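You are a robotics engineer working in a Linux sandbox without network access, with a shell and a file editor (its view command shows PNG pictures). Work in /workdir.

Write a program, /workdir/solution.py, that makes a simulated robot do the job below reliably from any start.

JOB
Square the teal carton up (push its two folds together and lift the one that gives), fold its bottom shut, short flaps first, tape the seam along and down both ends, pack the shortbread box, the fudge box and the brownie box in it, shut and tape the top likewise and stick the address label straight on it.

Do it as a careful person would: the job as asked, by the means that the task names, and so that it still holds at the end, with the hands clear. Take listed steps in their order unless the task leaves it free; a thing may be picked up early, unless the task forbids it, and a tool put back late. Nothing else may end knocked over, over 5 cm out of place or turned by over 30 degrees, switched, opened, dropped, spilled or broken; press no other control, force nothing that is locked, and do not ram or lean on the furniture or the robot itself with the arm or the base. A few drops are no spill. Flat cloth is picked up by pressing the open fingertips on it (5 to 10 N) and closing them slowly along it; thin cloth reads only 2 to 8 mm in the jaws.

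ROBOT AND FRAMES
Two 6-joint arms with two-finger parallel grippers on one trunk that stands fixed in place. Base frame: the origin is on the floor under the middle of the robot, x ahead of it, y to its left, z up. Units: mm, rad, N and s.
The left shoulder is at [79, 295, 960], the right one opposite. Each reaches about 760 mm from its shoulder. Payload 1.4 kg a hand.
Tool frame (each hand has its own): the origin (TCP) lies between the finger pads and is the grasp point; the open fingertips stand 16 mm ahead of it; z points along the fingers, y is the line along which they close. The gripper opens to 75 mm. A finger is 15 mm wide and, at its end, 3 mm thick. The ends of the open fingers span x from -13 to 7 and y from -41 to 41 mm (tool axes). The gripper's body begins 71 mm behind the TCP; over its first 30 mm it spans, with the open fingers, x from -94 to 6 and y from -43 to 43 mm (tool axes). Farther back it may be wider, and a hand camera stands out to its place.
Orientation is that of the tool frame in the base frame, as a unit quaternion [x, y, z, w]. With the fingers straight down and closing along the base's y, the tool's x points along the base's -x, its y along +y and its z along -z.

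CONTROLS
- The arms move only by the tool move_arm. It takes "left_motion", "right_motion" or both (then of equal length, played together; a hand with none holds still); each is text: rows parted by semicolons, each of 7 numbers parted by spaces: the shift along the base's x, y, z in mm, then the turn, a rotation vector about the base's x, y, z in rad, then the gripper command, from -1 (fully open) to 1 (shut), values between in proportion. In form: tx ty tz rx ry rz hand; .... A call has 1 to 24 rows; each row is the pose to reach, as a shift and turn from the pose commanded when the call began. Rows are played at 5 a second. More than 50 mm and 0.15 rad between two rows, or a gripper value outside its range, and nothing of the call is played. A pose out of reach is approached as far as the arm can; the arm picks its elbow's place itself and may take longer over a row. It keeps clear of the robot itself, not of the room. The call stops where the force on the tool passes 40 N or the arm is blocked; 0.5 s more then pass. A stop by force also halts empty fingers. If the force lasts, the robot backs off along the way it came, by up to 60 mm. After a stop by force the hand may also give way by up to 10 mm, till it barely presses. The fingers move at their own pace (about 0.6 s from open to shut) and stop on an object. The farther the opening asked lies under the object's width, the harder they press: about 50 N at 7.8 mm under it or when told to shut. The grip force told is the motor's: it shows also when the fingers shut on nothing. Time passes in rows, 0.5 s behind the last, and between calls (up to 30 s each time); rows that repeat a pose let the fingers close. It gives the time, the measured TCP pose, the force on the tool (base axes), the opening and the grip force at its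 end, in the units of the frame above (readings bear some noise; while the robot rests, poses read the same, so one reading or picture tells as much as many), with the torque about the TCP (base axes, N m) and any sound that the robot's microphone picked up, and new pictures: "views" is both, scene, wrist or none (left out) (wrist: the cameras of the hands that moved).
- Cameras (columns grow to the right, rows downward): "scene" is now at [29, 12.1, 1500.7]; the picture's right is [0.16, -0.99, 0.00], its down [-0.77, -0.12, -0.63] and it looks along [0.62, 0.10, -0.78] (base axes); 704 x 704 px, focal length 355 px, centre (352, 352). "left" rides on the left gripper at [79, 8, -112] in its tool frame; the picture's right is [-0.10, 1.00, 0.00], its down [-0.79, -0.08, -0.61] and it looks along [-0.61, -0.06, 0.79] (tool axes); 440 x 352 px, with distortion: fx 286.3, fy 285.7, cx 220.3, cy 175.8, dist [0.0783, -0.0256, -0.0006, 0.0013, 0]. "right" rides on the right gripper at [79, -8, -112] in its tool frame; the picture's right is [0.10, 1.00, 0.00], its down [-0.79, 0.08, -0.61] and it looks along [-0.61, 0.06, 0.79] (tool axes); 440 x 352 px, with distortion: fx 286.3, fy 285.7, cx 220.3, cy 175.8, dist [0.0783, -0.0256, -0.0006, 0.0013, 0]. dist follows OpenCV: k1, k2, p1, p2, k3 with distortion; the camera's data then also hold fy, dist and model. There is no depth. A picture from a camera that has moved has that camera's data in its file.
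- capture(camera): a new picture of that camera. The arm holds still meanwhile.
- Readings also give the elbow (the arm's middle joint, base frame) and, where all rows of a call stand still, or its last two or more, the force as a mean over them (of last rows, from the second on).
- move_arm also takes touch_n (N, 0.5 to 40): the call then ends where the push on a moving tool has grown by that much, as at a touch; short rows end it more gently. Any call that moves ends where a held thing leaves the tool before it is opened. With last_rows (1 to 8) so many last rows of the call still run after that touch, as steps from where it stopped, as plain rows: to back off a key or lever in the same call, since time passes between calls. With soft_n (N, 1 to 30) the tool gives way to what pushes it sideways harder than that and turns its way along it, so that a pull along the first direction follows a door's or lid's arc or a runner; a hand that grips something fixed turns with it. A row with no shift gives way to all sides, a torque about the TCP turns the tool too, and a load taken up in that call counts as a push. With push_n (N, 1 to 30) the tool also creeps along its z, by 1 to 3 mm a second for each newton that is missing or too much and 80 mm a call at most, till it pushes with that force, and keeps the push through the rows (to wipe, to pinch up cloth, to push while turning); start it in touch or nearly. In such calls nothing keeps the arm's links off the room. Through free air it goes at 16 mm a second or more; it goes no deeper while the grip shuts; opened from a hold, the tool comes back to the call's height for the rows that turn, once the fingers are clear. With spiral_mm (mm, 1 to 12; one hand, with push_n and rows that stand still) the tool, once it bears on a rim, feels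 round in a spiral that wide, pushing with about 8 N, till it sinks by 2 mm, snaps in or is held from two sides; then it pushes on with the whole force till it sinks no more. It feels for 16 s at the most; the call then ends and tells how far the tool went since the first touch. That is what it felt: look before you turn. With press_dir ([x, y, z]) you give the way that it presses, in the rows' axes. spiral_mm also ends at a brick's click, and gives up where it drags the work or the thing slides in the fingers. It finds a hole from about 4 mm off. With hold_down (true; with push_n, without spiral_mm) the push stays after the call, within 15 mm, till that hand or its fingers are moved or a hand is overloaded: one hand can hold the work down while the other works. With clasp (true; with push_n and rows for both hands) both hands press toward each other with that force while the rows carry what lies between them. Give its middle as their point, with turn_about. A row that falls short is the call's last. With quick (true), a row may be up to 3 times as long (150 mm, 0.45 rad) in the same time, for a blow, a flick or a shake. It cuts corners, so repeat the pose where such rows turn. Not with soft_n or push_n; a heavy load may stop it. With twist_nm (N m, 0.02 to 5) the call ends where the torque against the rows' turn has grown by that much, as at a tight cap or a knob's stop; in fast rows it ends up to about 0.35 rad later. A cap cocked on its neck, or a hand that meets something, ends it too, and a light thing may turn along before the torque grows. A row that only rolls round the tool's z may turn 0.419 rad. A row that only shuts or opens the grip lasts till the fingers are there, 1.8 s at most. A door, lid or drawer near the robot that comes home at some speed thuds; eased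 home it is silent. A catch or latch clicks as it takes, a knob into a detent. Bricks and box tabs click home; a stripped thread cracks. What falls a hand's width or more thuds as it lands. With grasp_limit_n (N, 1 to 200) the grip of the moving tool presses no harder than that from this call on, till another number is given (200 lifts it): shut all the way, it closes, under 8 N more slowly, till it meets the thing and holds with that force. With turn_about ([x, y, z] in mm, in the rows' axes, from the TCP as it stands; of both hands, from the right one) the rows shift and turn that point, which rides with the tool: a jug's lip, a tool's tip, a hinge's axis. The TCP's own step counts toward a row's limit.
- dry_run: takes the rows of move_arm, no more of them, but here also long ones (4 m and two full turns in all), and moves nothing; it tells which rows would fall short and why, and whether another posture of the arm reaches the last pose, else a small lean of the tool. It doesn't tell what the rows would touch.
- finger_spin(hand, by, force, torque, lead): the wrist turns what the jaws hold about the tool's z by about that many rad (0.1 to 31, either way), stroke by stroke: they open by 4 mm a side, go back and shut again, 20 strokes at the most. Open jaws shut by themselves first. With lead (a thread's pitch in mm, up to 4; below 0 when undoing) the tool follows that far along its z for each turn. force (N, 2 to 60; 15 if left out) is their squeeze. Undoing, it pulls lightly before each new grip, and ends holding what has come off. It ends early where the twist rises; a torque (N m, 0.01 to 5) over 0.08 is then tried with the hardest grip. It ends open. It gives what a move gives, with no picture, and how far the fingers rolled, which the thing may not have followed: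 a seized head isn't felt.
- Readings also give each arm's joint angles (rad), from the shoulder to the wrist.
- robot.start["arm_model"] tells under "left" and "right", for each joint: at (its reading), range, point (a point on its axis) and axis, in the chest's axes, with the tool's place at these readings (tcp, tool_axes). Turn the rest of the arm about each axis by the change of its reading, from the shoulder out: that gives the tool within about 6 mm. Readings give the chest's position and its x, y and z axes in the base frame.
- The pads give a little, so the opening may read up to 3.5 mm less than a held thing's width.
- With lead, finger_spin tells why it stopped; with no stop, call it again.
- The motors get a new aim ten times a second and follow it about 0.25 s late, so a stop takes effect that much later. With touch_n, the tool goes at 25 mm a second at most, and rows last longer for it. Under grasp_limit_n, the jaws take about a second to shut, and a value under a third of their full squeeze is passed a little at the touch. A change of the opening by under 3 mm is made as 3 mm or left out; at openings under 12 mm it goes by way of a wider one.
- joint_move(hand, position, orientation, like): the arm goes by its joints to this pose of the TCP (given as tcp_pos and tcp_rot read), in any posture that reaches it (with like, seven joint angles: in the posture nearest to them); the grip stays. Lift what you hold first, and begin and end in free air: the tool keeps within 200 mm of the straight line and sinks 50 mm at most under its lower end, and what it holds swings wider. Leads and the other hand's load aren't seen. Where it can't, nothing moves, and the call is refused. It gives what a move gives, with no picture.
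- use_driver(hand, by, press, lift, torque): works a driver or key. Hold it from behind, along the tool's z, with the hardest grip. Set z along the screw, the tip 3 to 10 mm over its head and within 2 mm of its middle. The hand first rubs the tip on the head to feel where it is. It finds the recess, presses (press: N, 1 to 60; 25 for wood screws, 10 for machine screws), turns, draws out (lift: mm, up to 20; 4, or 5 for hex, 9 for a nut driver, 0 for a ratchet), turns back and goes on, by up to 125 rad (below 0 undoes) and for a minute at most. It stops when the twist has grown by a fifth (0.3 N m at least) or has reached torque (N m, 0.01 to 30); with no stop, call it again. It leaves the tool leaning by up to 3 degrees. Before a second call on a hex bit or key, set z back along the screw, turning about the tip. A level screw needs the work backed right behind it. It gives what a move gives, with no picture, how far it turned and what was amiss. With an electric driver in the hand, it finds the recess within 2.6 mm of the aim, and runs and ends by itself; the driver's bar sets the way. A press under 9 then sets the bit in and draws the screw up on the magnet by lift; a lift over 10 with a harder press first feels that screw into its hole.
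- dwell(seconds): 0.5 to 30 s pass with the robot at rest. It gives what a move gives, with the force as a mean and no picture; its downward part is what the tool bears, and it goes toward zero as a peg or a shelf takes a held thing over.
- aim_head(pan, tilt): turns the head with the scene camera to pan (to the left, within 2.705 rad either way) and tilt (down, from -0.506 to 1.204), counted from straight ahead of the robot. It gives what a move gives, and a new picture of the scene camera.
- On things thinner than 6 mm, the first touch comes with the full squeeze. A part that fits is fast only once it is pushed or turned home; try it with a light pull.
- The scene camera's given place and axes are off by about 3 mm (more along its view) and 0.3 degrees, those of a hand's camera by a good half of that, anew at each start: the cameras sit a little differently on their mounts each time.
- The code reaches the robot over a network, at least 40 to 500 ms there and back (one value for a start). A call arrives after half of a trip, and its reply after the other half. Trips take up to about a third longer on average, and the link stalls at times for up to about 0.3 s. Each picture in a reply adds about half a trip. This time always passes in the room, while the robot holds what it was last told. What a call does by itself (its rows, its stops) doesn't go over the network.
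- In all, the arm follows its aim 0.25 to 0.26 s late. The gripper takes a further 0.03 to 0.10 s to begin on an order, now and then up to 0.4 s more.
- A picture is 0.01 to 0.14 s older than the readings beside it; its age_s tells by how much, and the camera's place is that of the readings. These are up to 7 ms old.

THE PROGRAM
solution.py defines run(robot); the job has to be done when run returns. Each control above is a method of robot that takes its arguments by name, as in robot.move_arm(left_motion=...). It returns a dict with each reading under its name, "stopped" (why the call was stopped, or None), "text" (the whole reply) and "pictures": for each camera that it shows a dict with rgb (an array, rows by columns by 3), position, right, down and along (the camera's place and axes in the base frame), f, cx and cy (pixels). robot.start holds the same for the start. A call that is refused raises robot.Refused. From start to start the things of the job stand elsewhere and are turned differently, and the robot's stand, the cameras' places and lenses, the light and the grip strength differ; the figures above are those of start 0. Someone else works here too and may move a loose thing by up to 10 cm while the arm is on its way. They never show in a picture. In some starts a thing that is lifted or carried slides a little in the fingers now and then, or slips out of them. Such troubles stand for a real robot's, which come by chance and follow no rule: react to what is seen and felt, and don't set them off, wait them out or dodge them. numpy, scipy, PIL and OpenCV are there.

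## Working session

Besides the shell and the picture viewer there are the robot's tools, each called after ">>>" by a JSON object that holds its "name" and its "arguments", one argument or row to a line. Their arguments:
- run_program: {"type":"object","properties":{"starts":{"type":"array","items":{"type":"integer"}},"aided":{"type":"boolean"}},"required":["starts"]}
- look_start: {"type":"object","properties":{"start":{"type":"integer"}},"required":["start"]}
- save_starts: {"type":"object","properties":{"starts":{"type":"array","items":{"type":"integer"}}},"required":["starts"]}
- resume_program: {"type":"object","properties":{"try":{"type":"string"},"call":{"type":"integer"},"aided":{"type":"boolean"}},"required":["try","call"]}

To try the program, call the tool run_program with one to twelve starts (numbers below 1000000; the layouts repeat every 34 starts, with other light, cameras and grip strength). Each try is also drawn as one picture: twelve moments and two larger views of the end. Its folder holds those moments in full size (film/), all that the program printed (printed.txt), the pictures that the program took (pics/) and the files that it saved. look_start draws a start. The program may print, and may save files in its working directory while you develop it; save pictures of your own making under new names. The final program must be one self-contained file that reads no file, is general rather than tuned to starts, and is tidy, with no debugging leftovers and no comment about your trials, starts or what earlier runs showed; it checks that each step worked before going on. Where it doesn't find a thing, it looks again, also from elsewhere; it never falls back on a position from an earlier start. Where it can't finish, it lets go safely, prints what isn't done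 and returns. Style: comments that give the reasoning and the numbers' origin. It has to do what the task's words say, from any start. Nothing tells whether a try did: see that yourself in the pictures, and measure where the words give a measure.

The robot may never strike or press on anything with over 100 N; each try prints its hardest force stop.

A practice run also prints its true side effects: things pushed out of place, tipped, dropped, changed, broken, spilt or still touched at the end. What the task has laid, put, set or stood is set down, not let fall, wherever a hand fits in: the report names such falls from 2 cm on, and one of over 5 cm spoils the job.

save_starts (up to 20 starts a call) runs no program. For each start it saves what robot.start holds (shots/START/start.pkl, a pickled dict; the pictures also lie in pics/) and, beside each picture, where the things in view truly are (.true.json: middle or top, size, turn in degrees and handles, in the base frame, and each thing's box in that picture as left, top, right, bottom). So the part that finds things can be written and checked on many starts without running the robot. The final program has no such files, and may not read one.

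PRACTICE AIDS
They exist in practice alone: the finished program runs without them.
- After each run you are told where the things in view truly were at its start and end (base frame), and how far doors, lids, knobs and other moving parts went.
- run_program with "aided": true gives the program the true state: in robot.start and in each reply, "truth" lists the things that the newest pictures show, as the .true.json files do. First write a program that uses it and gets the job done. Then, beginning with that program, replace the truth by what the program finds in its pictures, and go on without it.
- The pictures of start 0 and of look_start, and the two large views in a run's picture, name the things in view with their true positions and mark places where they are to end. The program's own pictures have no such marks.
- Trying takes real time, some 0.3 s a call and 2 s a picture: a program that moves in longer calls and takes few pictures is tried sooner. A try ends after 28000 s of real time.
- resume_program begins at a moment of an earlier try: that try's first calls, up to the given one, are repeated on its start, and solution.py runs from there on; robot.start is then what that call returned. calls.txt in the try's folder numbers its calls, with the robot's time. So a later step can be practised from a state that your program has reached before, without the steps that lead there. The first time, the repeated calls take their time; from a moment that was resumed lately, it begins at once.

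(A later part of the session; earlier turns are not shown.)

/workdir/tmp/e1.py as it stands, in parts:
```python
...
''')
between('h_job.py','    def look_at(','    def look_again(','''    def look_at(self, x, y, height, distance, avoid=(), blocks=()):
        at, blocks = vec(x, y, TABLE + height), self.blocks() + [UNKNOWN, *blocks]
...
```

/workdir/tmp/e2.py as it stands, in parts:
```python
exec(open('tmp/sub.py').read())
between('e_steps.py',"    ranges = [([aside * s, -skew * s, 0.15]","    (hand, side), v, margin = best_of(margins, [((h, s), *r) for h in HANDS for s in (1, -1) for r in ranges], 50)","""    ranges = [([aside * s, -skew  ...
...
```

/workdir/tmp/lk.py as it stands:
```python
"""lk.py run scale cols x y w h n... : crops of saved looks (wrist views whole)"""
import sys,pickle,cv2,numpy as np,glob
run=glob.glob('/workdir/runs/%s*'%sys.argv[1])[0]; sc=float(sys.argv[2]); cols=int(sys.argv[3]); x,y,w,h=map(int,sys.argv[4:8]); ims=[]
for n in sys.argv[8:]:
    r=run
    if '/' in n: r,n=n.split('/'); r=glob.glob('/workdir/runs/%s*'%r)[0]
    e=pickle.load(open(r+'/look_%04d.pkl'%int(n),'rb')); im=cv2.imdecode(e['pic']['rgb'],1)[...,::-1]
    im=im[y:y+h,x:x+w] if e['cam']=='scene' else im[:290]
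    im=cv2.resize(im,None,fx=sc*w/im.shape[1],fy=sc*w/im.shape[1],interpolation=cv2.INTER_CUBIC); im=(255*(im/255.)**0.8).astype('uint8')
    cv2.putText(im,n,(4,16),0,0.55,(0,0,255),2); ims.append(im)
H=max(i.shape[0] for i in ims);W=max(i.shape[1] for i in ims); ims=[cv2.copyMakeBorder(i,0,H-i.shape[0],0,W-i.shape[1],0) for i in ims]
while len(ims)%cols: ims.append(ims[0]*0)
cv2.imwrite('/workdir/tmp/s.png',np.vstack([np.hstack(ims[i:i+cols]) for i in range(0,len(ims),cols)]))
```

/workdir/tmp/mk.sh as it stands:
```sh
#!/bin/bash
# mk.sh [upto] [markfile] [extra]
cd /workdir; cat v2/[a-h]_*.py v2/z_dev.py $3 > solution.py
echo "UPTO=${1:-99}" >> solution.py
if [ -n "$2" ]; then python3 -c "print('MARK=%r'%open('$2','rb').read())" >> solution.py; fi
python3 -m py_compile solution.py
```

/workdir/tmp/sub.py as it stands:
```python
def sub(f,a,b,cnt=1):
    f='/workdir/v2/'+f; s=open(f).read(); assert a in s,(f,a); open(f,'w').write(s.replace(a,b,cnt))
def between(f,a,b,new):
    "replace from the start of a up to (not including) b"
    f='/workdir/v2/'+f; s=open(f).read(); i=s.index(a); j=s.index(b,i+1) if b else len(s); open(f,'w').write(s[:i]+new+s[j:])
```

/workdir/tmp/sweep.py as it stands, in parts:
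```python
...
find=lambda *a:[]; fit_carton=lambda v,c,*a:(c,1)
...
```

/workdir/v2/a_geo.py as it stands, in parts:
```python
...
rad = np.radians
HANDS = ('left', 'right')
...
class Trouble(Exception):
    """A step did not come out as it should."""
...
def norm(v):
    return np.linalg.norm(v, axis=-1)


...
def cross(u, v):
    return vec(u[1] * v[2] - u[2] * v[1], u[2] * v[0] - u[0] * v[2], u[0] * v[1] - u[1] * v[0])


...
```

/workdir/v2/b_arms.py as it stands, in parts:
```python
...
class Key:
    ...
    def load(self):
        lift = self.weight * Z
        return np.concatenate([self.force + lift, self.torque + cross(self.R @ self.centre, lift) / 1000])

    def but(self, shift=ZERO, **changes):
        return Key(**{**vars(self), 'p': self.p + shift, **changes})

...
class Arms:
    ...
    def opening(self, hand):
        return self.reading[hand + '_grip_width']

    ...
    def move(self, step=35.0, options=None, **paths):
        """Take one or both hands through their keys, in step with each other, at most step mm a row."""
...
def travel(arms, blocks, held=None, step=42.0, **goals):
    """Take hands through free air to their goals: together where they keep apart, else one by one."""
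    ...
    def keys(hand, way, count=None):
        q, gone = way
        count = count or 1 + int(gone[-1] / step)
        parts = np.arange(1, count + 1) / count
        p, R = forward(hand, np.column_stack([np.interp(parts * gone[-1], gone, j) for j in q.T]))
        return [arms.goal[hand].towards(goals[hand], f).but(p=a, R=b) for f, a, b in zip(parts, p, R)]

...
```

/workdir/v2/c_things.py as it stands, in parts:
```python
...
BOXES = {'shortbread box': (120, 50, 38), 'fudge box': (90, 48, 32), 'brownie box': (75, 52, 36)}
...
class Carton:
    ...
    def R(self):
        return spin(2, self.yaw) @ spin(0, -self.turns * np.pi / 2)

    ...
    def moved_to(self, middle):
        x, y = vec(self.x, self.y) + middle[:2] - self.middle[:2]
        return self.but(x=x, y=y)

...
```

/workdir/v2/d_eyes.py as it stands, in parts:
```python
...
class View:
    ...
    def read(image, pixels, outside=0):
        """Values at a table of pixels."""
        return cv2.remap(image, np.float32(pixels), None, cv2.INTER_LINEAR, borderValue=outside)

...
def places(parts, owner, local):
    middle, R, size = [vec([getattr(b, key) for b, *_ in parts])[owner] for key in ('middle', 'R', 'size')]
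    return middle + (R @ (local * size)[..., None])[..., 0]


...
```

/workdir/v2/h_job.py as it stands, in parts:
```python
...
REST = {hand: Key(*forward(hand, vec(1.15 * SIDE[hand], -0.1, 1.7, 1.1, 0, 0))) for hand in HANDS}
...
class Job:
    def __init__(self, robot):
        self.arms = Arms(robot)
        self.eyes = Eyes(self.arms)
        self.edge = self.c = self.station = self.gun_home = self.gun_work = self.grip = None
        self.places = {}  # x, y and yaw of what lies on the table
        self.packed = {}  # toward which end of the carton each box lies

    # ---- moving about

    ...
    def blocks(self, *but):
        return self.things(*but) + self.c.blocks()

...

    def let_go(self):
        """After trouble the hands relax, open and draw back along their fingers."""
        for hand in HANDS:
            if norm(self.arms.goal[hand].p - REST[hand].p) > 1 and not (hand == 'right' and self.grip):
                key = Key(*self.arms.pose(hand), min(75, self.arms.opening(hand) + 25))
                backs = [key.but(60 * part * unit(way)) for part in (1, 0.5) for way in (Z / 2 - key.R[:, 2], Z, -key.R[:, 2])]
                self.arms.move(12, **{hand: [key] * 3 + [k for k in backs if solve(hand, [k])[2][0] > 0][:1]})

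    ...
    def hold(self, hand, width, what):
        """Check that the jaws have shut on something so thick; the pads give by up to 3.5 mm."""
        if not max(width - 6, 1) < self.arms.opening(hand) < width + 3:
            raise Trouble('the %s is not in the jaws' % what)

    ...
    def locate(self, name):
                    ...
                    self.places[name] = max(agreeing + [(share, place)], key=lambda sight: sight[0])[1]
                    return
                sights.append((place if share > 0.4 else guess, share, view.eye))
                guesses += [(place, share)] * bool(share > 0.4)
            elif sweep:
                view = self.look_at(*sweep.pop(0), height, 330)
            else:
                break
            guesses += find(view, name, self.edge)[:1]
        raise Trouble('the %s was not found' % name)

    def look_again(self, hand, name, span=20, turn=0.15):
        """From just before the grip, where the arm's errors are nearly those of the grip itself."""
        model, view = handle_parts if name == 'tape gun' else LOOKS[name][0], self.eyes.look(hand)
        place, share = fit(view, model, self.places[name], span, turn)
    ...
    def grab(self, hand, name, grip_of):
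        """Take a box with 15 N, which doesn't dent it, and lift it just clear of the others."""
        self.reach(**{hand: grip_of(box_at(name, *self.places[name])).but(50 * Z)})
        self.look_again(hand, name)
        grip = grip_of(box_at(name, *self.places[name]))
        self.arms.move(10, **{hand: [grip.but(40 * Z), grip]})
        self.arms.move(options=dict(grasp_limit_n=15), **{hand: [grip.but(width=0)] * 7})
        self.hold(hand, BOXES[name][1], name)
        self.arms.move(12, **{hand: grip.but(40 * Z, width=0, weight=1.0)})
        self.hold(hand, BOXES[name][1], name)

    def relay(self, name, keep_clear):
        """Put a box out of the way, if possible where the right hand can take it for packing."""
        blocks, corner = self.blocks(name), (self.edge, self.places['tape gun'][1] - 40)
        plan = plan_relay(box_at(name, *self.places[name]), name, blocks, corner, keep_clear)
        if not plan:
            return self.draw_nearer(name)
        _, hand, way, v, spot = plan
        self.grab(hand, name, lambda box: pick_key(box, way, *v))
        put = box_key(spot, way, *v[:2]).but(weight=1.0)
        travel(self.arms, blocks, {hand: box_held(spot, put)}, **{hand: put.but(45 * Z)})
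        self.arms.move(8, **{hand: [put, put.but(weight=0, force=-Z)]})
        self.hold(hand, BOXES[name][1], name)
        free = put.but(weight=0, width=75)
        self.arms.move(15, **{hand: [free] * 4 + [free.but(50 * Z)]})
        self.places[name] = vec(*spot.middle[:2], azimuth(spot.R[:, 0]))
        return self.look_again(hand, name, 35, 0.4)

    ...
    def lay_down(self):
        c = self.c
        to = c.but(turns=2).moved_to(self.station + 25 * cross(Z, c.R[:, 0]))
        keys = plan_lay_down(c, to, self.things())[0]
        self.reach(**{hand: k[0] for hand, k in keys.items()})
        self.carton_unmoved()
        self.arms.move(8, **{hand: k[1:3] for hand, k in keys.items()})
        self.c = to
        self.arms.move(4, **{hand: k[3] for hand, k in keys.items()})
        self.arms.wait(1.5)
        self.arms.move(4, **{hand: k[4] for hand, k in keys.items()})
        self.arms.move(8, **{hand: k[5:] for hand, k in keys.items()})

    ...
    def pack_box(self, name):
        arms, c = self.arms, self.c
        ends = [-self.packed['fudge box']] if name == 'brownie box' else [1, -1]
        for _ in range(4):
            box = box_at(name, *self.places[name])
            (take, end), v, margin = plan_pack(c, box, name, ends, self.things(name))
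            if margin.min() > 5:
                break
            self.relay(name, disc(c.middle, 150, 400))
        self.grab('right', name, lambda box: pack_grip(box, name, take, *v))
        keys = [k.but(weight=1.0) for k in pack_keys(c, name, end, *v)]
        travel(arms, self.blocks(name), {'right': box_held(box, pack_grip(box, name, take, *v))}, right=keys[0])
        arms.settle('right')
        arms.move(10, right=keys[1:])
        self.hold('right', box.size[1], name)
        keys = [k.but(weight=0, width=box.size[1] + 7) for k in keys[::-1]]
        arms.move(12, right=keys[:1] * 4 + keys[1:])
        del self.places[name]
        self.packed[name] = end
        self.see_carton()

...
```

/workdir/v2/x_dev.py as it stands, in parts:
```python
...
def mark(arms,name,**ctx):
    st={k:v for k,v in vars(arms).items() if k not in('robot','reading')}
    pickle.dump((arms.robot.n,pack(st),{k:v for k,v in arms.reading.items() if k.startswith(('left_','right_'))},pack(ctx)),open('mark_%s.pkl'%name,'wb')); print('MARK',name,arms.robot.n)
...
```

```bash
cd /workdir; cat > tmp/p1.py <<'EOF'
exec(open('tmp/sub.py').read())
sub('h_job.py',"""        to = c.but(turns=2).moved_to(self.station + 25 * cross(Z, c.R[:, 0]))
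""","""        to = c.but(turns=2, yaw=self.station[2] - rad(16)).moved_to(self.station + (5, 30, 0))  # so that a hand gets at its upper flap
""")
sub('h_job.py',"""            guesses += find(view, name, self.edge)[:1]
        raise Trouble('the %s was not found' % name)
""","""            guesses += find(view, name, self.edge)[:1]
        place, share, _ = max(sights, key=lambda sight: sight[1], default=(None, 0, None))
        if share < 0.45:
            raise Trouble('the %s was not found' % name)
        self.places[name] = place
""")
sub('h_job.py',"""        self.packed = {}  # toward which end of the carton each box lies
""","""        self.packed = {}  # toward which end of the carton each box lies
        self.carried = {}  # for a hand that has lifted a box: the box's name and the grip's key
""")
sub('h_job.py',"""        for hand in HANDS:
            if norm(self.arms.goal[hand].p - REST[hand].p) > 1 and not""","""        for hand in HANDS:
            self.put_back(hand)
            if norm(self.arms.goal[hand].p - REST[hand].p) > 1 and not""")
sub('h_job.py',"""    def let_go(self):
""","""    def put_back(self, hand):
        \"\"\"A box that is still in the jaws is set down where it was taken.\"\"\"
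        name, grip = self.carried.pop(hand, (None, None))
        if name and self.arms.opening(hand) > 20:
            grip = grip.but(width=0, weight=1.0)
            travel(self.arms, self.blocks(name), **{hand: grip.but(45 * Z)})
            self.arms.move(10, **{hand: [grip, grip.but(weight=0)]})

    def let_go(self):
""")
sub('h_job.py',"""        self.hold(hand, BOXES[name][1], name)
        self.arms.move(12, **{hand: grip.but(40 * Z, width=0, weight=1.0)})
""","""        self.hold(hand, BOXES[name][1], name)
        self.carried[hand] = name, grip
        self.arms.move(12, **{hand: grip.but(40 * Z, width=0, weight=1.0)})
""")
sub('h_job.py',"""        free = put.but(weight=0, width=75)
        self.arms.move(15,""","""        free = put.but(weight=0, width=75)
        self.carried.clear()
        self.arms.move(15,""")
sub('h_job.py',"""        keys = [k.but(weight=0, width=box.size[1] + 7) for k in keys[::-1]]
""","""        keys = [k.but(weight=0, width=box.size[1] + 7) for k in keys[::-1]]
        self.carried.clear()
""")
EOF
python3 tmp/p1.py; cat tmp/sweep.py; cat tmp/lg.sh
```

```text
"""planning-only run of the Job on the layouts: perfect arms, believed = true"""
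import sys,traceback
exec(open('/workdir/tmp/lib2.py').read())
class Fake:
    def __init__(s,n):
        s.start=pickle.load(open(f'/workdir/shots/{n}/start.pkl','rb')); s.t=0
        s.P={h:(vec(s.start[h+'_tcp_pos']),Rotation.from_quat(s.start[h+'_tcp_rot']).as_matrix(),-1) for h in SIDE}
    def rep(s):
        r={'stopped':None,'text':'heard snap'}
        for h,(p,R,g) in s.P.items():
            q,_=inverse(h,p+16*R[:,2],R); k=SIDE[h]
            if s.arms and s.arms.pending.get(h) is not None: q=s.arms.pending[h]
            r.update({h+'_tcp_pos':p,h+'_tcp_rot':Rotation.from_matrix(R).as_quat(),h+'_grip_width':37.5*(1-g),h+'_joint angles':[-k*q[0],q[1],0,q[2],q[3],k*q[4]+np.pi/2,-k*q[5]]})
        return r
    arms=None
    def move_arm(s,**kw):
        for h in SIDE:
            if h+'_motion' in kw:
                rows=kw[h+'_motion'].split(';'); v=vec([float(x) for x in rows[-1].split()]); p,R,g=s.P[h]; s.P[h]=(p+v[:3],from_vector(v[3:6])@R,v[6])
        s.t+=0.8+len(rows)/5
        return s.rep()
    def __getattr__(s,k): return lambda **kw:s.rep()
_play=Arms.play
def play(s,rows,o): s.pending={**getattr(s,'pending',{}),**{h:solve(h,[r[-1][3]])[0][0] for h,r in rows.items()}}; s.robot.arms=s; _play(s,rows,o)
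Arms.play=play
LOG=[]
def spy(name,pick):
    f=globals()[name]
    def g(*a,**k):
        r=f(*a,**k); m=pick(r,a)
        if m is not None: LOG.append((name[5:9],m))
        return r
    globals()[name]=g
mn=lambda m:int(np.min(m))
spy('plan_pry',lambda r,a:mn(r[2])); spy('plan_swing',lambda r,a:mn(r[2])); spy('plan_bend',lambda r,a:mn(r[2])); spy('plan_short',lambda r,a:mn(r[1])); spy('plan_lay_down',lambda r,a:mn(r[1])); spy('plan_upright',lambda r,a:r[0][0]+str(mn(r[2]))+' '+I(r[3]*(1,57,100))); spy('plan_steady',lambda r,a:mn(r[1]))
spy('plan_rake',lambda r,a:'%d,%d'%(mn(r[2]),57*r[1][0])); spy('plan_pack',lambda r,a:mn(r[2])); spy('plan_press',lambda r,a:mn(r[2])); spy('plan_label',lambda r,a:mn(r[2])); spy('plan_pivot',lambda r,a:mn(r[1]))
spy('plan_relay',lambda r,a:r and '%s%s>%s:%d'%(a[1][0],r[1][0].upper(),I(r[4].middle[:2]),r[0]))
class Dry(Job):
    def setup(s,n):
        C,B=layout(n); T=LAY[n]; s.edge=T['swirl lollipop']['centre'][0]-158; s.c=C; yn=T['swirl lollipop']['centre'][1]-463; yn=yn-60*(yn%50!=45)
        s.true={k:vec(*B[k].middle[:2],azimuth(B[k].R[:,0])) for k in BOXES}; t=T['address label']; s.true['label']=vec(*t['centre'][:2],rad(t['yaw']+90))
        rng=np.random.default_rng(n); s.true['tape gun']=vec(s.edge+220,min(yn-373+rng.uniform(-15,15),C.y-365),rad(5+rng.uniform(-12,12))); s.places['tray']=vec(s.edge+220,yn+463,0); s.yn=yn
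    def find_flat(s): travel(s.arms,[UNKNOWN],**REST)
    def calibrate(s,v,blocks,near):
        for h in HANDS:
            for k in calibration_keys(h,s.c,blocks,near) if FULL else []: s.reach(blocks,**{h:k})
    def locate(s,name):
        p=s.places.pop(name,None); p=s.true[name] if p is None else p
        s.park(blocks=[UNKNOWN])
        if FULL: s.look_at(*p[:2],LOOKS[name][2],200+1.2*LOOKS[name][3])
        s.places[name]=p
    def see_tumbled(s,*st):
        s.park(blocks=[b for c in st for b in c.blocks()]); s.look_at(*st[0].middle[:2],110,380,[vec(29,12,1500)],[b for c in st for b in c.blocks()]); s.c=st[1]; s.see_carton()
    def look_again(s,*a): pass
    def carton_unmoved(s): pass
    def hold(s,*a): pass
    def see_grip(s): pass
    def see_carton(s,*st):
        st=st or [s.c]; s.park(blocks=[b for c in st for b in c.blocks()]); s.c=st[0]
    def pry_flap(s):
        keys=plan_pry(s.c,s.things())[0]; s.reach(**{h:k[0] for h,k in keys.items()}); s.arms.move(**{h:k[1:] for h,k in keys.items()}); s.c=with_flap(s.c,RAISED); s.see_carton()
    def attempt(s,step,*a,**k): return step(*a)
Eyes.look=lambda s,c='scene':None
find=lambda *a:[]; fit_carton=lambda v,c,*a:(c,1)
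args=sys.argv[1:]; FULL='full' in args; upto=int(([a[2:] for a in args if a.startswith('to')]+[99])[0])
for n in [int(a) for a in args if a.isdigit()]:
    LOG.clear(); job=Dry(Fake(n)); job.setup(n); t=time.time(); end='ok'
    try:
        for i,(name,step) in enumerate(job.steps()[:upto]): step(); LOG.append(('|',''))
    except Trouble as e: end='FAIL %s %s'%(e,[(f.name,f.lineno) for f in traceback.extract_tb(e.__traceback__)][1:-1])
    print(n,'e%d y%d'%(job.edge,job.yn),I(job.station[:2]),' '.join('%s%s'%(a if a!='rela' else '',b) for a,b in LOG if a=='|' or not isinstance(b,int) or b<12 or a=='pres'),end,'%ds/%ds'%(job.arms.robot.t,time.time()-t),flush=True)
#!/bin/bash
# lg.sh run from to [grep -v pattern]
awk -v a=$2 -v b=$3 '$1>=a && $1<=b' /workdir/runs/$1*/log.txt | grep -v "${4:-^[0-9]*   fit}" | cut -c1-${W:-140}
```

```bash
cd /workdir; export OMP_NUM_THREADS=1; (nohup python3 tmp/sweep.py 24 11 8 13 3 5 > tmp/sw1.txt 2>&1 &); tmp/mk.sh 99 runs/081_start11/mark_6.pkl; ls runs | tail -5
```

```text
080_start0
081_start11
081_start13
081_start24
081_start8
```

>>> {"name": "resume_program", "arguments": {
  "try": "081_start11",
  "call": 295,
  "aided": true
}}

```text
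start 11: the program ran to its end; ended at 1372 s after 206 calls; force stops 0; side effects: oc carton front top is still touched; oc gun is still touched; picture: runs/082_start11/film.png
truly, at the start (base frame, mm): teal carton middle [329.0, -72.0, 742.0], turned -82.0 degrees; shortbread box middle [334.0, 248.0, 759.0], turned 162.0 degrees; teal carton inside top [285.0, -78.0, 818.0], turned -82.0 degrees; fudge box middle [319.0, 116.0, 756.0], turned -28.0 degrees; brownie box middle [558.0, 38.0, 758.0], turned -93.0 degrees; address label middle [509.0, 215.0, 815.0], turned -81.0 degrees; swirl lollipop middle [348.0, 468.0, 779.0], turned -90.0 degrees; swirl lollipop middle [348.0, 408.0, 779.0], turned -90.0 degrees; peppermint stick middle [301.0, 408.0, 772.0], turned 0.0 degrees; gingerbread roof middle [455.0, 474.0, 792.0], turned 0.0 degrees; gingerbread roof middle [455.0, 430.0, 792.0], turned 0.0 degrees; biscuit holder middle [410.0, 408.0, 755.0], turned -90.0 degrees; teal carton left bottom flap middle [241.0, -54.0, 748.0], turned to 0.0 degrees (shut 90.0, open 0.0); green-dotted tree biscuit middle [455.0, 386.0, 783.0], turned 0.0 degrees; teal carton front bottom flap middle [242.0, -84.0, 742.0], turned to 0.0 degrees (shut 90.0, open 0.0); grooved board middle [430.0, 680.0, 748.0], turned -90.0 degrees
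truly, at the end (base frame, mm): teal carton middle [425.0, -126.0, 792.0], turned 123.0 degrees; shortbread box middle [538.0, -86.0, 766.0], turned 122.0 degrees; fudge box middle [500.0, -138.0, 763.0], turned 121.0 degrees; brownie box middle [445.0, -57.0, 765.0], turned -59.0 degrees; teal carton right top flap middle [452.0, -26.0, 842.0], turned to 86.2 degrees (shut 90.0, open 0.0); red tape gun middle [528.0, -137.0, 983.0], turned -68.0 degrees; teal carton right wall middle [432.0, 6.0, 792.0], turned to 89.7 degrees (shut 90.0, open 0.0); teal carton back top flap middle [537.0, -53.0, 876.0], turned to 30.5 degrees (shut 90.0, open 0.0)
truly, parts that move: teal carton left bottom flap turns from 90 (shut) to 0 (open) degrees: 0 at the start, 0 to 141.3 on the way, 89.9 at the end; teal carton front bottom flap turns from 90 (shut) to 0 (open) degrees: 0 at the start, 0 to 90.3 on the way, 90.2 at the end; teal carton left wall turns from 90 (shut) to 0 (open) degrees: 2 at the start, 2 to 135 on the way, 89.7 at the end; teal carton left top flap turns from 90 (shut) to 0 (open) degrees: 0 at the start, 0 to 134.5 on the way, 113.6 at the end; teal carton front top flap turns from 90 (shut) to 0 (open) degrees: 0 at the start, -4.2 to 72.9 on the way, 44.1 at the end; teal carton back wall turns from 90 (shut) to 0 (open) degrees: 178 at the start, 45 to 178 on the way, 90.3 at the end; teal carton back bottom flap turns from 90 (shut) to 0 (open) degrees: 0 at the start, -58.1 to 90.3 on the way, 90.2 at the end; teal carton back top flap turns from 90 (shut) to 0 (open) degrees: 0 at the start, -9.4 to 54.6 on the way, 30.5 at the end
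trying again: the shortbread box is not in the jaws
trying again: a pose is out of the right arm's reach
trying again: a short flap did not go down
TROUBLE Trouble('stopped in row 8 (left hand): the held thing left the tool; the commanded pose is now the measured one') [('tape', 2286), ('run_tape', 2251), ('move', 320), ('play', 352)]
7:377 8:475
```

```bash
cd /workdir; W=150 tmp/lg.sh 082_start11 295 510 '^[0-9]*   fit\|      [lr] '; cat tmp/sw1.txt
```

```text
295 ===== 6 pack the boxes 806.6
295 CENTRE
295 PACK_BOX shortbread box
295    plan_pack ((1, 1), '-128,-15,42,125,38,86,57,125,30')
295 RELAY shortbread box
295    plan_relay (79, 'left', -1, [9.06, 0.16, -0.38, 0.08], '258,19,759')
297 again left shortbread box 319,250,-18 true 334,248,759,162,0
299   hold shortbread box 50.7
300   hold shortbread box 50.7
302   hold shortbread box 49.8
304 again left shortbread box 262,19,60 true 272,18,759,-120,0
304    plan_pack ((-1, 1), '30,36,50,125,36,92,61,125,40')
308 again right shortbread box 267,17,61 true 272,17,759,-120,0
310   hold shortbread box 0.0
310 PRINT trying again: the shortbread box is not in the jaws
310 LET_GO
314   carton 30 0.88 454,-83 y-48 t3 s90 f3,1,6,6 true 458,-83 y-48 t3 s90 f3,1,6,6
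317 locate shortbread box 267,-76,60 true 273,-76,759,-121,0
317 PACK_BOX shortbread box
317    plan_pack ((-1, 1), '33,-17,46,125,41,94,57,125,36')
317 RELAY shortbread box
317    plan_relay (89, 'right', -1, [-7.91, -0.87, 0.11, 0.0], '518,-421,759')
319 again right shortbread box 264,-75,60 true 273,-76,759,-121,0
321   hold shortbread box 51.0
322   hold shortbread box 50.7
325   hold shortbread box 50.7
327 again right shortbread box 515,-423,56 true 522,-425,759,-124,0
327    plan_pack ((1, 1), '35,32,46,125,41,93,57,125,39')
330 again right shortbread box 517,-422,56 true 522,-425,759,-124,0
332   hold shortbread box 49.3
333   hold shortbread box 49.3
336   hold shortbread box 49.3
340   carton 30 0.84 456,-79 y-50 t3 s90 f3,1,5,6 true 460,-79 y-50 t3 s90 f3,1,5,6
340 PACK_BOX fudge box
340    plan_pack ((-1, 1), '39,7,43,125,38,102,51,125,30')
343 again right fudge box 280,160,-40 true 290,157,756,-41,0
345   hold fudge box 46.8
346   hold fudge box 46.8
349   hold fudge box 46.8
354   carton 30 0.82 455,-80 y-50 t3 s90 f3,1,8,5 true 459,-80 y-50 t3 s90 f3,1,8,5
354 PACK_BOX brownie box
354    plan_pack ((1, -1), '3,44,44,125,27,79,52,125,36')
354 RELAY brownie box
354    plan_relay (90, 'right', -1, [-6.52, -0.6, 0.0, 0.0], '278,159,758')
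357 again right brownie box 375,156,1 true 379,154,758,-180,0
359   hold brownie box 51.2
360   hold brownie box 51.2
363   hold brownie box 51.2
365 again right brownie box 278,151,141 true 286,149,758,-40,0
365    plan_pack ((1, -1), '44,49,47,125,33,97,55,125,40')
368 again right brownie box 275,152,141 true 286,149,758,-40,0
370   hold brownie box 51.2
371   hold brownie box 51.2
373   hold brownie box 51.2
377   carton 30 0.81 453,-81 y-49 t3 s90 f3,0,5,6 true 457,-81 y-49 t3 s90 f3,0,5,6
377 ===== 7 fold the top 1049.7
377 CENTRE
377 BEND left
377    plan_bend ('right', '65,101,155,31,112,31')
379   carton 12 1.00 453,-81 y-49 t3 s90 f3,1,5,6 true 457,-81 y-50 t3 s90 f0,-1,1,6
380   hold flap 2.8
383   hold flap 2.8
386   carton 30 0.90 455,-84 y-49 t3 s90 f3,28,4,6 true 459,-84 y-49 t3 s90 f3,28,4,6
386 BEND right
386    plan_bend ('right', '41,99,151,28,115,38')
388   carton 12 0.94 455,-84 y-49 t3 s90 f3,27,4,5 true 459,-85 y-50 t3 s90 f0,25,1,1
389   hold flap 2.5
392   hold flap 2.5
395   carton 30 0.88 456,-85 y-49 t3 s90 f3,28,1,30 true 460,-84 y-49 t3 s90 f3,28,1,30
395 FOLD_SHORT
395    plan_short 90,99,86,11,84,-2,77,84,-9,92,11
395 PRINT trying again: a pose is out of the right arm's reach
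395 LET_GO
396   carton 30 0.91 456,-85 y-49 t3 s90 f3,28,-1,30 true 460,-84 y-49 t3 s90 f3,28,-1,30
396 FOLD_SHORT
396    plan_short 88,97,84,-10,85,13,93,85,6,93,9
399   carton 12 0.95 456,-84 y-49 t3 s90 f4,28,0,30 true 461,-85 y-50 t3 s90 f0,25,1,28
422 PRINT trying again: a short flap did not go down
422 LET_GO
427   carton 30 0.91 466,-93 y-51 t3 s90 f2,27,-3,30 true 470,-93 y-51 t3 s90 f2,27,-3,30
427 FOLD_SHORT
427    plan_short 40,96,84,13,78,33,78,87,23,96,29
430   carton 12 0.93 465,-92 y-52 t3 s90 f2,27,-2,32 true 471,-94 y-52 t3 s90 f-1,46,-2,81
456   carton 30 0.95 465,-93 y-51 t3 s90 f2,90,-3,90 true 470,-93 y-51 t3 s90 f2,90,-3,90
456 CENTRE
456 BEND front
456    plan_bend ('left', '24,12,96,1,65,69')
458   carton 12 0.93 466,-93 y-51 t3 s90 f2,90,-3,90 true 470,-94 y-52 t3 s90 f-1,82,-2,81
459   hold flap 2.5
462   hold flap 3.1
466   carton 30 0.66 474,-86 y-48 t3 s90 f43,90,-3,90 true 478,-85 y-47 t3 s90 f43,90,-3,90
466 BEND back
466    plan_bend ('left', '21,38,95,16,67,67')
468   carton 12 0.67 473,-84 y-49 t3 s90 f44,90,-3,90 true 480,-87 y-49 t3 s90 f30,85,-1,84
469   hold flap 2.5
472   hold flap 2.8
475   carton 30 0.68 471,-85 y-49 t3 s90 f43,90,41,90 true 476,-84 y-48 t3 s90 f43,90,41,90
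475 ===== 8 tape the top 1321.7
475 TAKE_GUN
477 again right tape gun 368,-381,50 true 370,-388,769,50
479   hold tape gun 21.8
480   hold tape gun 21.8
483 grip (array([-0.59,  1.54, -0.01]), array([0.81]))
483 SHUT_LONG
487   carton 20 0.90 478,-79 y-53 t3 s90 f90,90,90,90 true 483,-80 y-54 t3 s90 f30,87,52,87
487 RUN_TAPE
488   roll -135,-50,85 -139,-1,-49
489   roll -126,-50,85 -126,1,-51
490   roll -120,-50,85 -119,1,-50
491   roll -118,-25,85 -119,1,-24
492   roll -118,-2,85 -93,-2,4
493   roll -119,-2,85 -113,-1,2
494   roll -118,18,85 -116,-1,18
495   roll -102,18,86 -108,0,19
496   roll -102,12,86 -100,10,3
497   roll -102,12,86 -102,5,1
498   roll -75,12,95 -65,10,-13
499   roll -45,12,105 -69,14,-20
500    ! stopped in row 8 (left hand): the held thing left the tool; the commanded pose is now the measured one
500 PRINT TROUBLE Trouble('stopped in row 8 (left hand): the held thing left the tool; the commanded pose is now the measured one') [('tape', 2286), (
500 PRINT 7:377 8:475
24 e290 y-55 470,-130 | bR>450,127:16 | | | | upril25 6,-56,17 | pack-24 sR>330,-333:78 pack-222 fL>350,67:83 pack-10 bL>370,107:90 | | | | labe-3 pres24 | ok 962s/54s
11 e190 y-55 450,-130 | bR>250,-399:33 pres39 | | | stea5 | upril23 2,-60,21 | pack-127 sR>290,1:80 | shor10 bend5 | stea5 | | labe-3 pres26 | ok 921s/52s
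8 e340 y-155 485,-130 | pres39 fR>380,-493:40 rake16,6 bR>480,127:-6 | pry11 | | | upril27 9,-54,17 | pack0 sR>380,-363:48 pack3 fR>400,-343:68 pack-15 bL>400,97:90 | shor-13 FAIL a pose is out of the right arm's reach [('fold', 2163), ('attempt', 62), ('fold_short', 2138), ('reach', 1757), ('travel', 524), ('move', 317)] 749s/51s
13 e190 y-205 450,-160 | fR>270,10:78 rake16,0 bR>250,-530:57 pres39 | pry9 swin-3 | | stea8 | upril22 2,-63,23 | | bend5 | stea8 | | labe-3 pres24 | ok 945s/50s
3 e190 y-205 450,-160 | fR>250,-510:54 rake16,0 bR>370,70:34 pres39 sL>270,10:82 | pry9 swin-3 | | stea8 | upril22 2,-63,23 | pack8 pack2 bL>330,45:90 | bend5 | stea8 | | labe-3 pres24 | ok 988s/61s
5 e340 y-205 485,-130 | fR>380,-509:71 pres39 rake18,2 bR>380,171:0 | pry11 | | | upril27 9,-54,17 | pack-69 sR>440,-339:79 pack8 pack5 | shor-13 FAIL a pose is out of the right arm's reach [('fold', 2163), ('attempt', 62), ('fold_short', 2138), ('reach', 1757), ('travel', 524), ('move', 317)] 713s/47s
```

View /workdir/runs/082_start11/film.png

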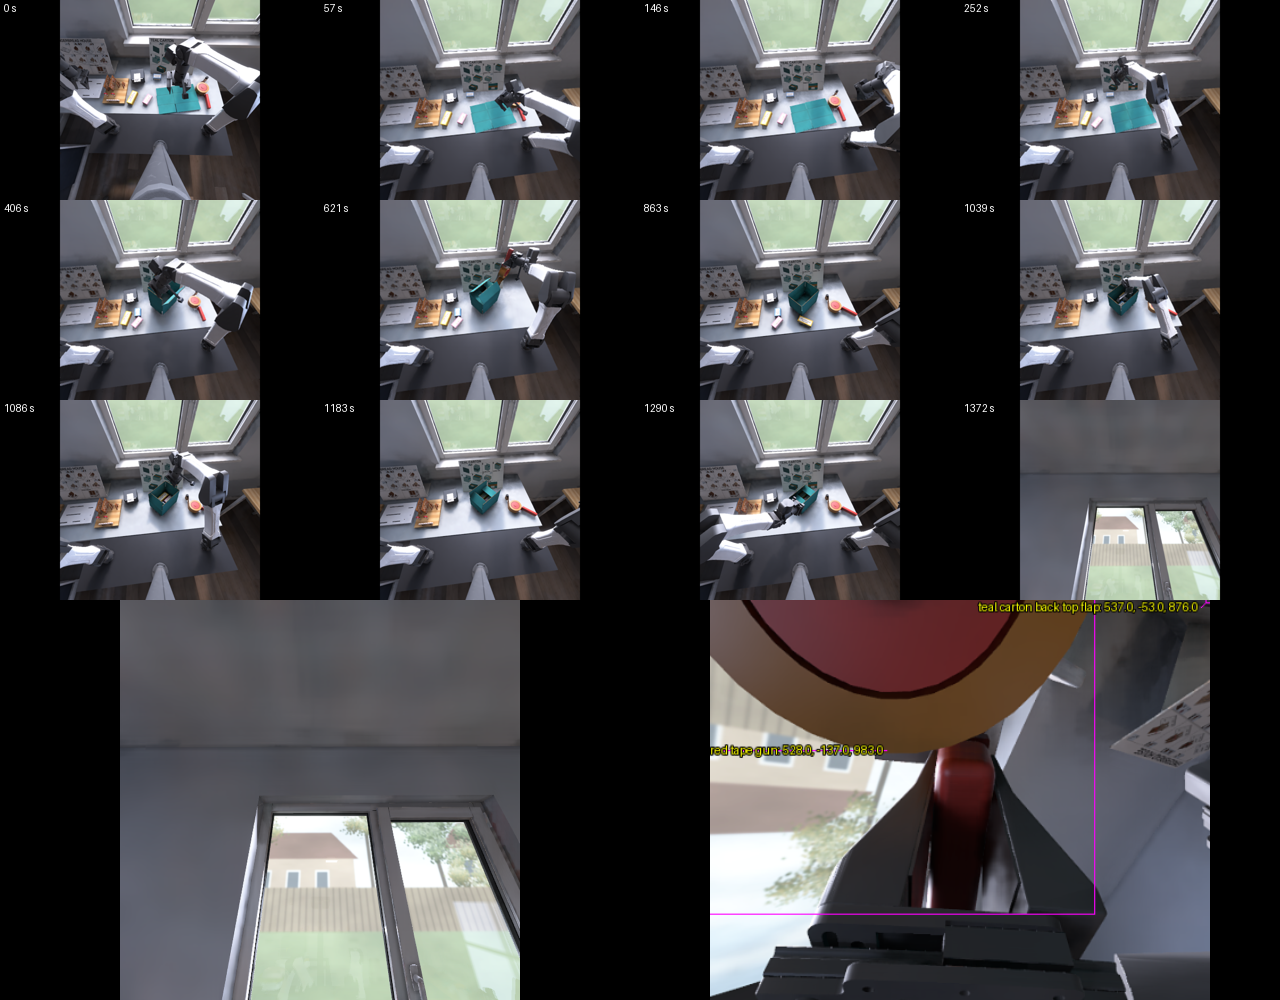

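```bash
cd /workdir; cat > tmp/mkl.sh <<'EOF'
#!/bin/bash
# mkl.sh RUN n first upto [extra.py]: build a program that resumes at the look of call n
cd /workdir
python3 - <<PY
import pickle,glob
d=pickle.load(open(glob.glob('runs/$1*/look_%04d.pkl'%$2)[0],'rb'))
pickle.dump(($2,$3,pickle.loads(d['state'])),open('tmp/mark.pkl','wb'))
PY
tmp/mk.sh $4 tmp/mark.pkl $5
EOF
chmod +x tmp/mkl.sh; W=150 tmp/lg.sh 082_start11 399 456 'XXX' | awk '{printf "%s | ", $0; if (NR%4==0) print ""}' | sed 's/  */ /g'; echo; python3 tmp/lk.py 082_start11 2 3 240 210 200 170 427 456 466 468 475 487; grep -n "4[56][0-9]" runs/082_start11/calls.txt | sed -n 1,3p | cut -c1-200
```

```text
399 carton 12 0.95 456,-84 y-49 t3 s90 f4,28,0,30 true 461,-85 y-50 t3 s90 f0,25,1,28 | 400 l 44,51 2,-3,-1 | 400 r 49,49 -2,3,-1 | 401 l 61,50 2,-3,-3 | 
401 r 61,49 -2,3,-3 | 402 l 76,51 2,-2,-4 | 402 r 77,51 -2,2,-4 | 403 l 80,62 1,-1,-4 | 
403 r 87,51 -1,1,-4 | 404 l 81,61 1,-1,-5 | 404 r 101,53 0,0,-4 | 405 l 80,61 1,-1,-6 | 
405 r 119,68 0,0,-4 | 406 l 80,63 1,-1,-7 | 406 r 134,70 1,-1,-4 | 407 l 81,63 1,-2,-7 | 
407 r 133,59 1,-2,-3 | 408 l 81,63 1,-2,-8 | 408 r 133,58 2,-2,-4 | 409 l 81,63 1,-2,-9 | 
409 r 133,57 2,-2,-4 | 410 l 81,63 1,-2,-9 | 410 r 134,56 2,-2,-5 | 411 l 81,63 1,-2,-9 | 
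411 r 134,55 2,-3,-5 | 412 l 81,63 1,-2,-9 | 412 r 134,55 3,-3,-6 | 413 l 81,63 1,-2,-9 | 
413 r 134,56 3,-3,-6 | 414 l 81,63 1,-2,-9 | 414 r 134,56 3,-3,-7 | 415 l 81,62 1,-2,-9 | 
415 r 134,55 3,-4,-7 | 416 l 81,62 1,-2,-9 | 416 r 135,55 3,-4,-7 | 417 l 81,62 1,-2,-9 | 
417 r 135,55 3,-4,-7 | 418 l 81,62 1,-2,-9 | 418 r 135,55 3,-4,-7 | 419 l 81,62 1,-2,-9 | 
419 r 135,55 3,-4,-7 | 422 PRINT trying again: a short flap did not go down | 422 LET_GO | 427 carton 30 0.91 466,-93 y-51 t3 s90 f2,27,-3,30 true 470,-93 y-51 t3 s90 f2,27,-3,30 | 
427 FOLD_SHORT | 427 plan_short 40,96,84,13,78,33,78,87,23,96,29 | 430 carton 12 0.93 465,-92 y-52 t3 s90 f2,27,-2,32 true 471,-94 y-52 t3 s90 f-1,46,-2,81 | 431 l 44,66 2,-3,-1 | 
431 r 63,61 -2,3,-1 | 432 l 65,62 2,-2,-3 | 432 r 86,70 -2,2,-3 | 433 l 72,61 1,-2,-4 | 
433 r 103,61 0,0,-3 | 434 l 78,58 1,-2,-5 | 434 r 114,52 0,0,-3 | 435 l 84,54 1,-1,-5 | 
435 r 123,52 1,-1,-3 | 436 l 93,53 1,-1,-6 | 436 r 131,52 1,-1,-3 | 437 l 105,49 0,0,-6 | 
437 r 131,52 1,-2,-3 | 438 l 134,46 -1,1,-6 | 438 r 132,54 2,-2,-4 | 439 l 145,47 -2,2,-4 | 
439 r 132,55 2,-2,-4 | 440 l 143,51 -2,2,-4 | 440 r 133,55 2,-3,-5 | 441 l 142,53 -2,2,-4 | 
441 r 134,55 2,-3,-5 | 442 l 143,54 -2,2,-4 | 442 r 133,55 2,-3,-6 | 443 l 143,54 -2,2,-4 | 
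443 r 134,55 3,-3,-6 | 444 l 143,55 -2,2,-4 | 444 r 134,54 3,-4,-7 | 445 l 142,55 -2,2,-4 | 
445 r 135,55 3,-4,-7 | 446 l 142,55 -2,2,-4 | 446 r 135,55 3,-4,-7 | 447 l 142,55 -2,2,-4 | 
447 r 135,55 3,-4,-7 | 448 l 142,55 -2,2,-4 | 448 r 135,55 3,-4,-7 | 449 l 142,55 -2,2,-4 | 
449 r 135,55 3,-4,-7 | 450 l 142,55 -2,2,-4 | 450 r 135,55 3,-4,-7 | 456 carton 30 0.95 465,-93 y-51 t3 s90 f2,90,-3,90 true 470,-93 y-51 t3 s90 f2,90,-3,90 | 
456 CENTRE | 456 BEND front | 456 plan_bend ('left', '24,12,96,1,65,69') | 
162:162 451.5 s move_arm
163:163 456.7 s move_arm
164:164 456.7 s capture
```

View /workdir/tmp/s.png

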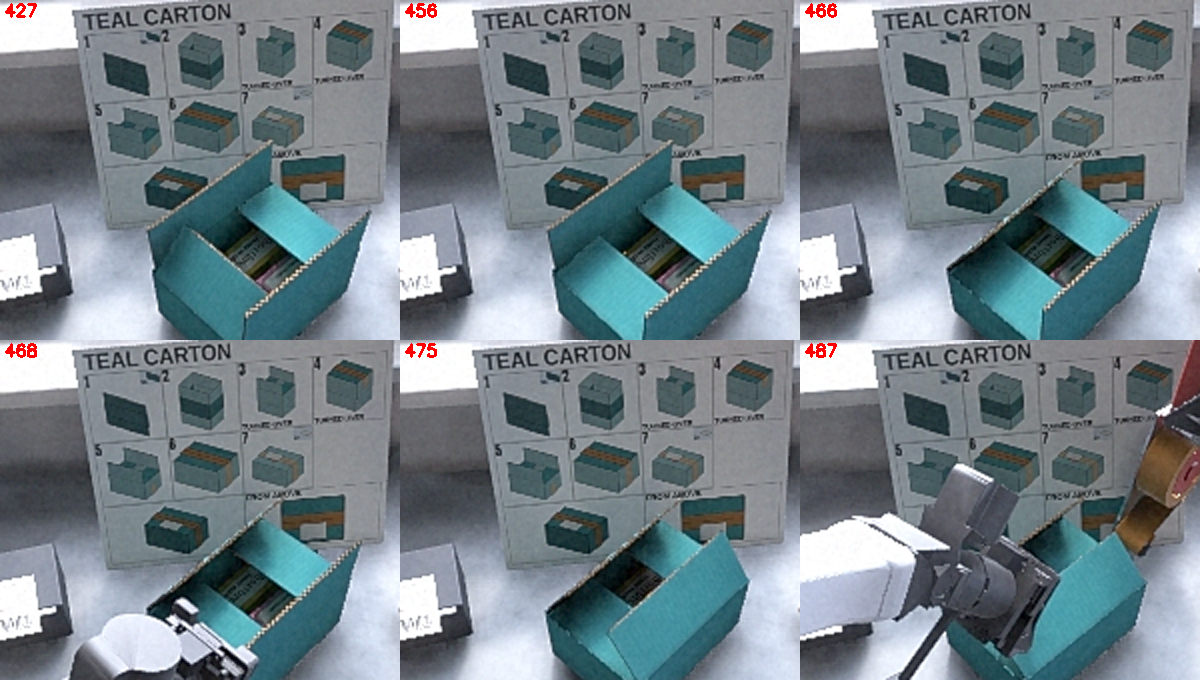

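```bash
cd /workdir; export OMP_NUM_THREADS=1; cat tmp/look.py | head -40; cat tmp/lib2.py | head -30; sed -n 95,195p v2/a_geo.py
```

```text
exec(open('/workdir/tmp/vlib.py').read())
import glob
def getlook(run,n):
    e=pickle.load(open('/workdir/runs/%s/look_%04d.pkl'%(run,n),'rb')); e['pic']['rgb']=cv2.imdecode(e['pic']['rgb'],1)
    st=pickle.loads(e['state']); a=Arms.__new__(Arms); a.__dict__.update(unpack(st['arms'])); a.reading=dict(st['reading'])
    class R:
        def capture(s,camera): return {'pictures':{camera:e['pic']}}
    a.robot=R(); ey=Eyes(a); ey.error=st['error']; j=Job.__new__(Job); j.arms,j.eyes=a,ey; j.__dict__.update(unpack(st['job']))
    return ey.look(e['cam']),j,e['truth']
CLS={'Key':Key,'Block':Block,'Carton':Carton}
def unpack(o):
    if isinstance(o,dict): return {k:unpack(v) for k,v in o.items()}
    if isinstance(o,list): return [unpack(v) for v in o]
    if isinstance(o,tuple) and len(o)==3 and isinstance(o[0],str) and o[0]=='@': x=object.__new__(CLS[o[1]]); x.__dict__.update(o[2]); return x
    return o
def looks(run): return [int(f[-8:-4]) for f in sorted(glob.glob('/workdir/runs/%s/look_*.pkl'%run))]
import pickle,numpy as np,glob,time
np.set_printoptions(precision=2,suppress=True,linewidth=170)
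exec(''.join(open(f).read() for f in sorted(glob.glob('/workdir/v2/[a-h]_*.py'))))
LAY=pickle.load(open('/workdir/tmp/layouts.pkl','rb'))
I=lambda v: ','.join('%d'%round(x) for x in np.ravel(v))
def layout(n):
    T=LAY[n]; t=T.get('teal carton')
    if t: c=np.array(t['centre'][:2]); yaw=t['yaw']
    else:
        k=[k for k in T if k.startswith('teal carton') and 'axis' in T[k] and 'flap' in k and ('front' in k or 'back' in k or 'left' in k)]
        t=T[k[0]]; ax=np.array(t['axis'][:2]); ax=ax if ax[1]<0 else -ax; yaw=np.degrees(np.arctan2(ax[1],ax[0])); a=ax/np.linalg.norm(ax); U=np.array([-a[1],a[0]])
        c=np.array(t['centre'][:2])-a*{'front':0,'back':150,'left':-30}[k[0].split()[2]]-U*(1 if 'top' in k[0] else -1)*(85 if 'left' in k[0] else 89)
    C=Carton(*c,rad(yaw)); B={}
    for k in('shortbread box','fudge box','brownie box'): t=T[k]; B[k]=Block(t['centre'],spin(2,rad(t['yaw'])),t['size'])
    t=T['address label']; R=spin(2,rad(t['yaw'])); B['feeder']=Block(vec(*t['centre'][:2],777)+R@vec(0,38,0),R,(120,118,75))
    g=T.get('red tape gun',{'centre':list(C.at(373,29,0)[:2])+[769],'yaw':yaw+95}); R=spin(2,rad(g['yaw'])); c=vec(g['centre'])
    B['roll']=Block(c+R@vec(28,12,0),R,(110,110,58)); B['handle']=Block(c+R@vec(-94,-17,0),R,(120,22,32)); B['nose']=Block(c+R@vec(110,-30,0),R,(90,60,58))
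    B['leaflet']=Block((max(C.x+314,B['brownie box'].middle[0]+110),C.y-25,873),np.eye(3),(60,400,266))
    return C,B
    def corners(self):
        signs = vec([[i, j, k] for i in (-1, 1) for j in (-1, 1) for k in (-1, 1)])
        return self.middle + (signs * self.size / 2) @ self.R.T

    def placed(self, origin, R):
        return Block(origin + R @ self.middle, R @ self.R, self.size)


# -------------------------------------------------------------- kinematics
# Link lengths and ranges are those of robot.start["arm_model"]. The six angles
# used here are shoulder yaw, shoulder pitch, elbow, wrist pitch, wrist yaw, roll.

RANGE = vec([[-2.58, 3.01], [-1.535, 2.059], [0.035, 3.054], [-1.535, 1.535], [-1.535, 1.535], [-2.059, 2.059]])
UPPER, FORE = 264.0, np.hypot(245, 60)
TOOL = vec([[0, 0, 1], [0, 1, 0], [-1, 0, 0]])  # tool axes in the last link's
TIP = vec(44, 0, 182.3)  # fingertips from the wrist, in tool axes
AHEAD = 16.0  # fingertips ahead of the TCP


def shoulder(hand):
    return vec(60, 300 * SIDE[hand], 960)


def links(hand, q):
    """Origin and axes of the upper arm, forearm, pitch link and tool for joint angles q."""
    q = np.asarray(q)
    R = spin(2, q[..., 0])
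    top = shoulder(hand) + 20 * R[..., 0]
    R1 = R @ spin(1, q[..., 1])
    elbow = top + UPPER * R1[..., 2]
    R2 = R1 @ spin(1, q[..., 2] - np.pi / 2)
    pitch = elbow + R2 @ vec(245, 0, 60)
    R3 = R2 @ spin(1, q[..., 3])
    wrist = pitch + 74 * R3[..., 0]
    T = R3 @ spin(2, q[..., 4]) @ spin(0, q[..., 5]) @ TOOL
    return (top, R1), (elbow, R2), (pitch, R3), (wrist + T @ TIP, T)


def forward(hand, q):
    return links(hand, q)[3]


def inverse(hand, p, R):
    """Joint angles for poses, and how far (rad) each pose keeps from the nearest limit."""
    w = p - R @ TIP - shoulder(hand)
    yaw = np.arctan2(w[..., 1], w[..., 0])
    M = spin(2, -yaw) @ R
    wrist_yaw = np.arcsin(np.clip(M[..., 1, 2], -1, 1))
    pitch = np.arctan2(-M[..., 2, 2], M[..., 0, 2])
    out = np.hypot(w[..., 0], w[..., 1]) - 20 - 74 * np.cos(pitch)
    up = w[..., 2] + 74 * np.sin(pitch)
    d = np.maximum(np.hypot(out, up), 1)
    lift = np.arctan2(out, up) - np.arccos(np.clip((UPPER ** 2 + d * d - FORE ** 2) / (2 * UPPER * d), -1, 1))
    slope = np.arctan2(UPPER * np.cos(lift) - up, out - UPPER * np.sin(lift)) + np.arctan2(60, 245)
    M = spin(2, -wrist_yaw) @ spin(1, -pitch) @ M
    roll = np.arctan2(M[..., 2, 1], M[..., 1, 1])
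    q = np.stack([yaw, lift, wrap(slope - lift) + np.pi / 2, wrap(pitch - slope), wrist_yaw, roll], -1)
    room = np.minimum(q - RANGE[:, 0], RANGE[:, 1] - q).min(-1)
    return q, np.minimum(room, (UPPER + FORE - 2 - d) / 60)


def jacobian(hand, q):
    """Fingertip motion (m, rad) for each radian of each joint."""
    (top, R1), (elbow, _), (pitch, R3), (tip, T) = links(hand, q)
    wrist = tip - T @ TIP
    axis = np.stack([Z + 0 * tip] + [R1[..., 1]] * 3 + [R3[..., 2], T[..., 2]], -2)
    through = np.stack([shoulder(hand) + 0 * tip, top, elbow, pitch, wrist, wrist], -2)
    return np.concatenate([np.cross(axis, (tip[..., None, :] - through) / 1000), axis], -1)


def hand_shape():
    """Balls that cover the shut hand (tool axes, from the fingertips): x, y, z, radius, jaw."""
    balls = []
    # The finger is a wedge: upright on the camera's side, sloping on the other, thickening upward.
    for back, x0 in ((0, -8), (10, -15), (22, -25), (38, -40), (58, -62), (70, -92)):
        for x in np.linspace(x0, 6, 2 + int((6 - x0) / 25)):
            balls += [(x, s * (3 + back * 0.29), -back, 0, s) for s in (-1, 1)]
    balls += [(x, y, -86, 12, 0) for x in np.linspace(-87, -3, 6) for y in (-34, -12, 12, 34) if x in (-87, -3) or abs(y) > 30]
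    balls += [(-44, 0, z, 32, 0) for z in (-120, -150, -182)]
    balls += [(x, 0, -132, 8, 0) for x in (0, 20, 40, 60)] + [(85, y, -134, 17, 0) for y in (-8, 8)]  # camera
    return vec(balls)


HAND_BALLS = hand_shape()
FORE_BALLS = vec([[245, 0, 60, 50], [185, 0, 60, 42], [125, 0, 55, 42], [65, 0, 40, 48], [0, 0, 10, 58]])
PITCH_BALLS = vec([[81, 0, 72, 33], [51, 0, 70, 32], [74, 0, 45, 32], [66, 0, 2, 33], [24, 0, 30, 33]])
RADII = np.r_[HAND_BALLS[:, 3], FORE_BALLS[:, 3], PITCH_BALLS[:, 3]]
# How far each ball lies from the fingertips: the first centimetres are meant to touch the work.
BEHIND = np.r_[-HAND_BALLS[:, 2], np.full(10, 200.0)]


def arm_balls(hand, q, width):
    """Centres of the balls that cover hand, wrist and forearm, for rows of joint angles."""
    _, (elbow, R2), (pitch, R3), (tip, T) = links(hand, q)
    local = HAND_BALLS[:, :3] + np.multiply.outer(np.multiply.outer(width / 2, HAND_BALLS[:, 4]), Y)
    parts = (tip, T, local), (elbow, R2, FORE_BALLS[:, :3]), (pitch, R3, PITCH_BALLS[:, :3])
    return np.concatenate([p[:, None] + b @ R.transpose(0, 2, 1) for p, R, b in parts], 1)


def arm_gap(left, right):
    return min((cdist(a, b) - RADII - RADII[:, None]).min() for a, b in zip(left, right))
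```

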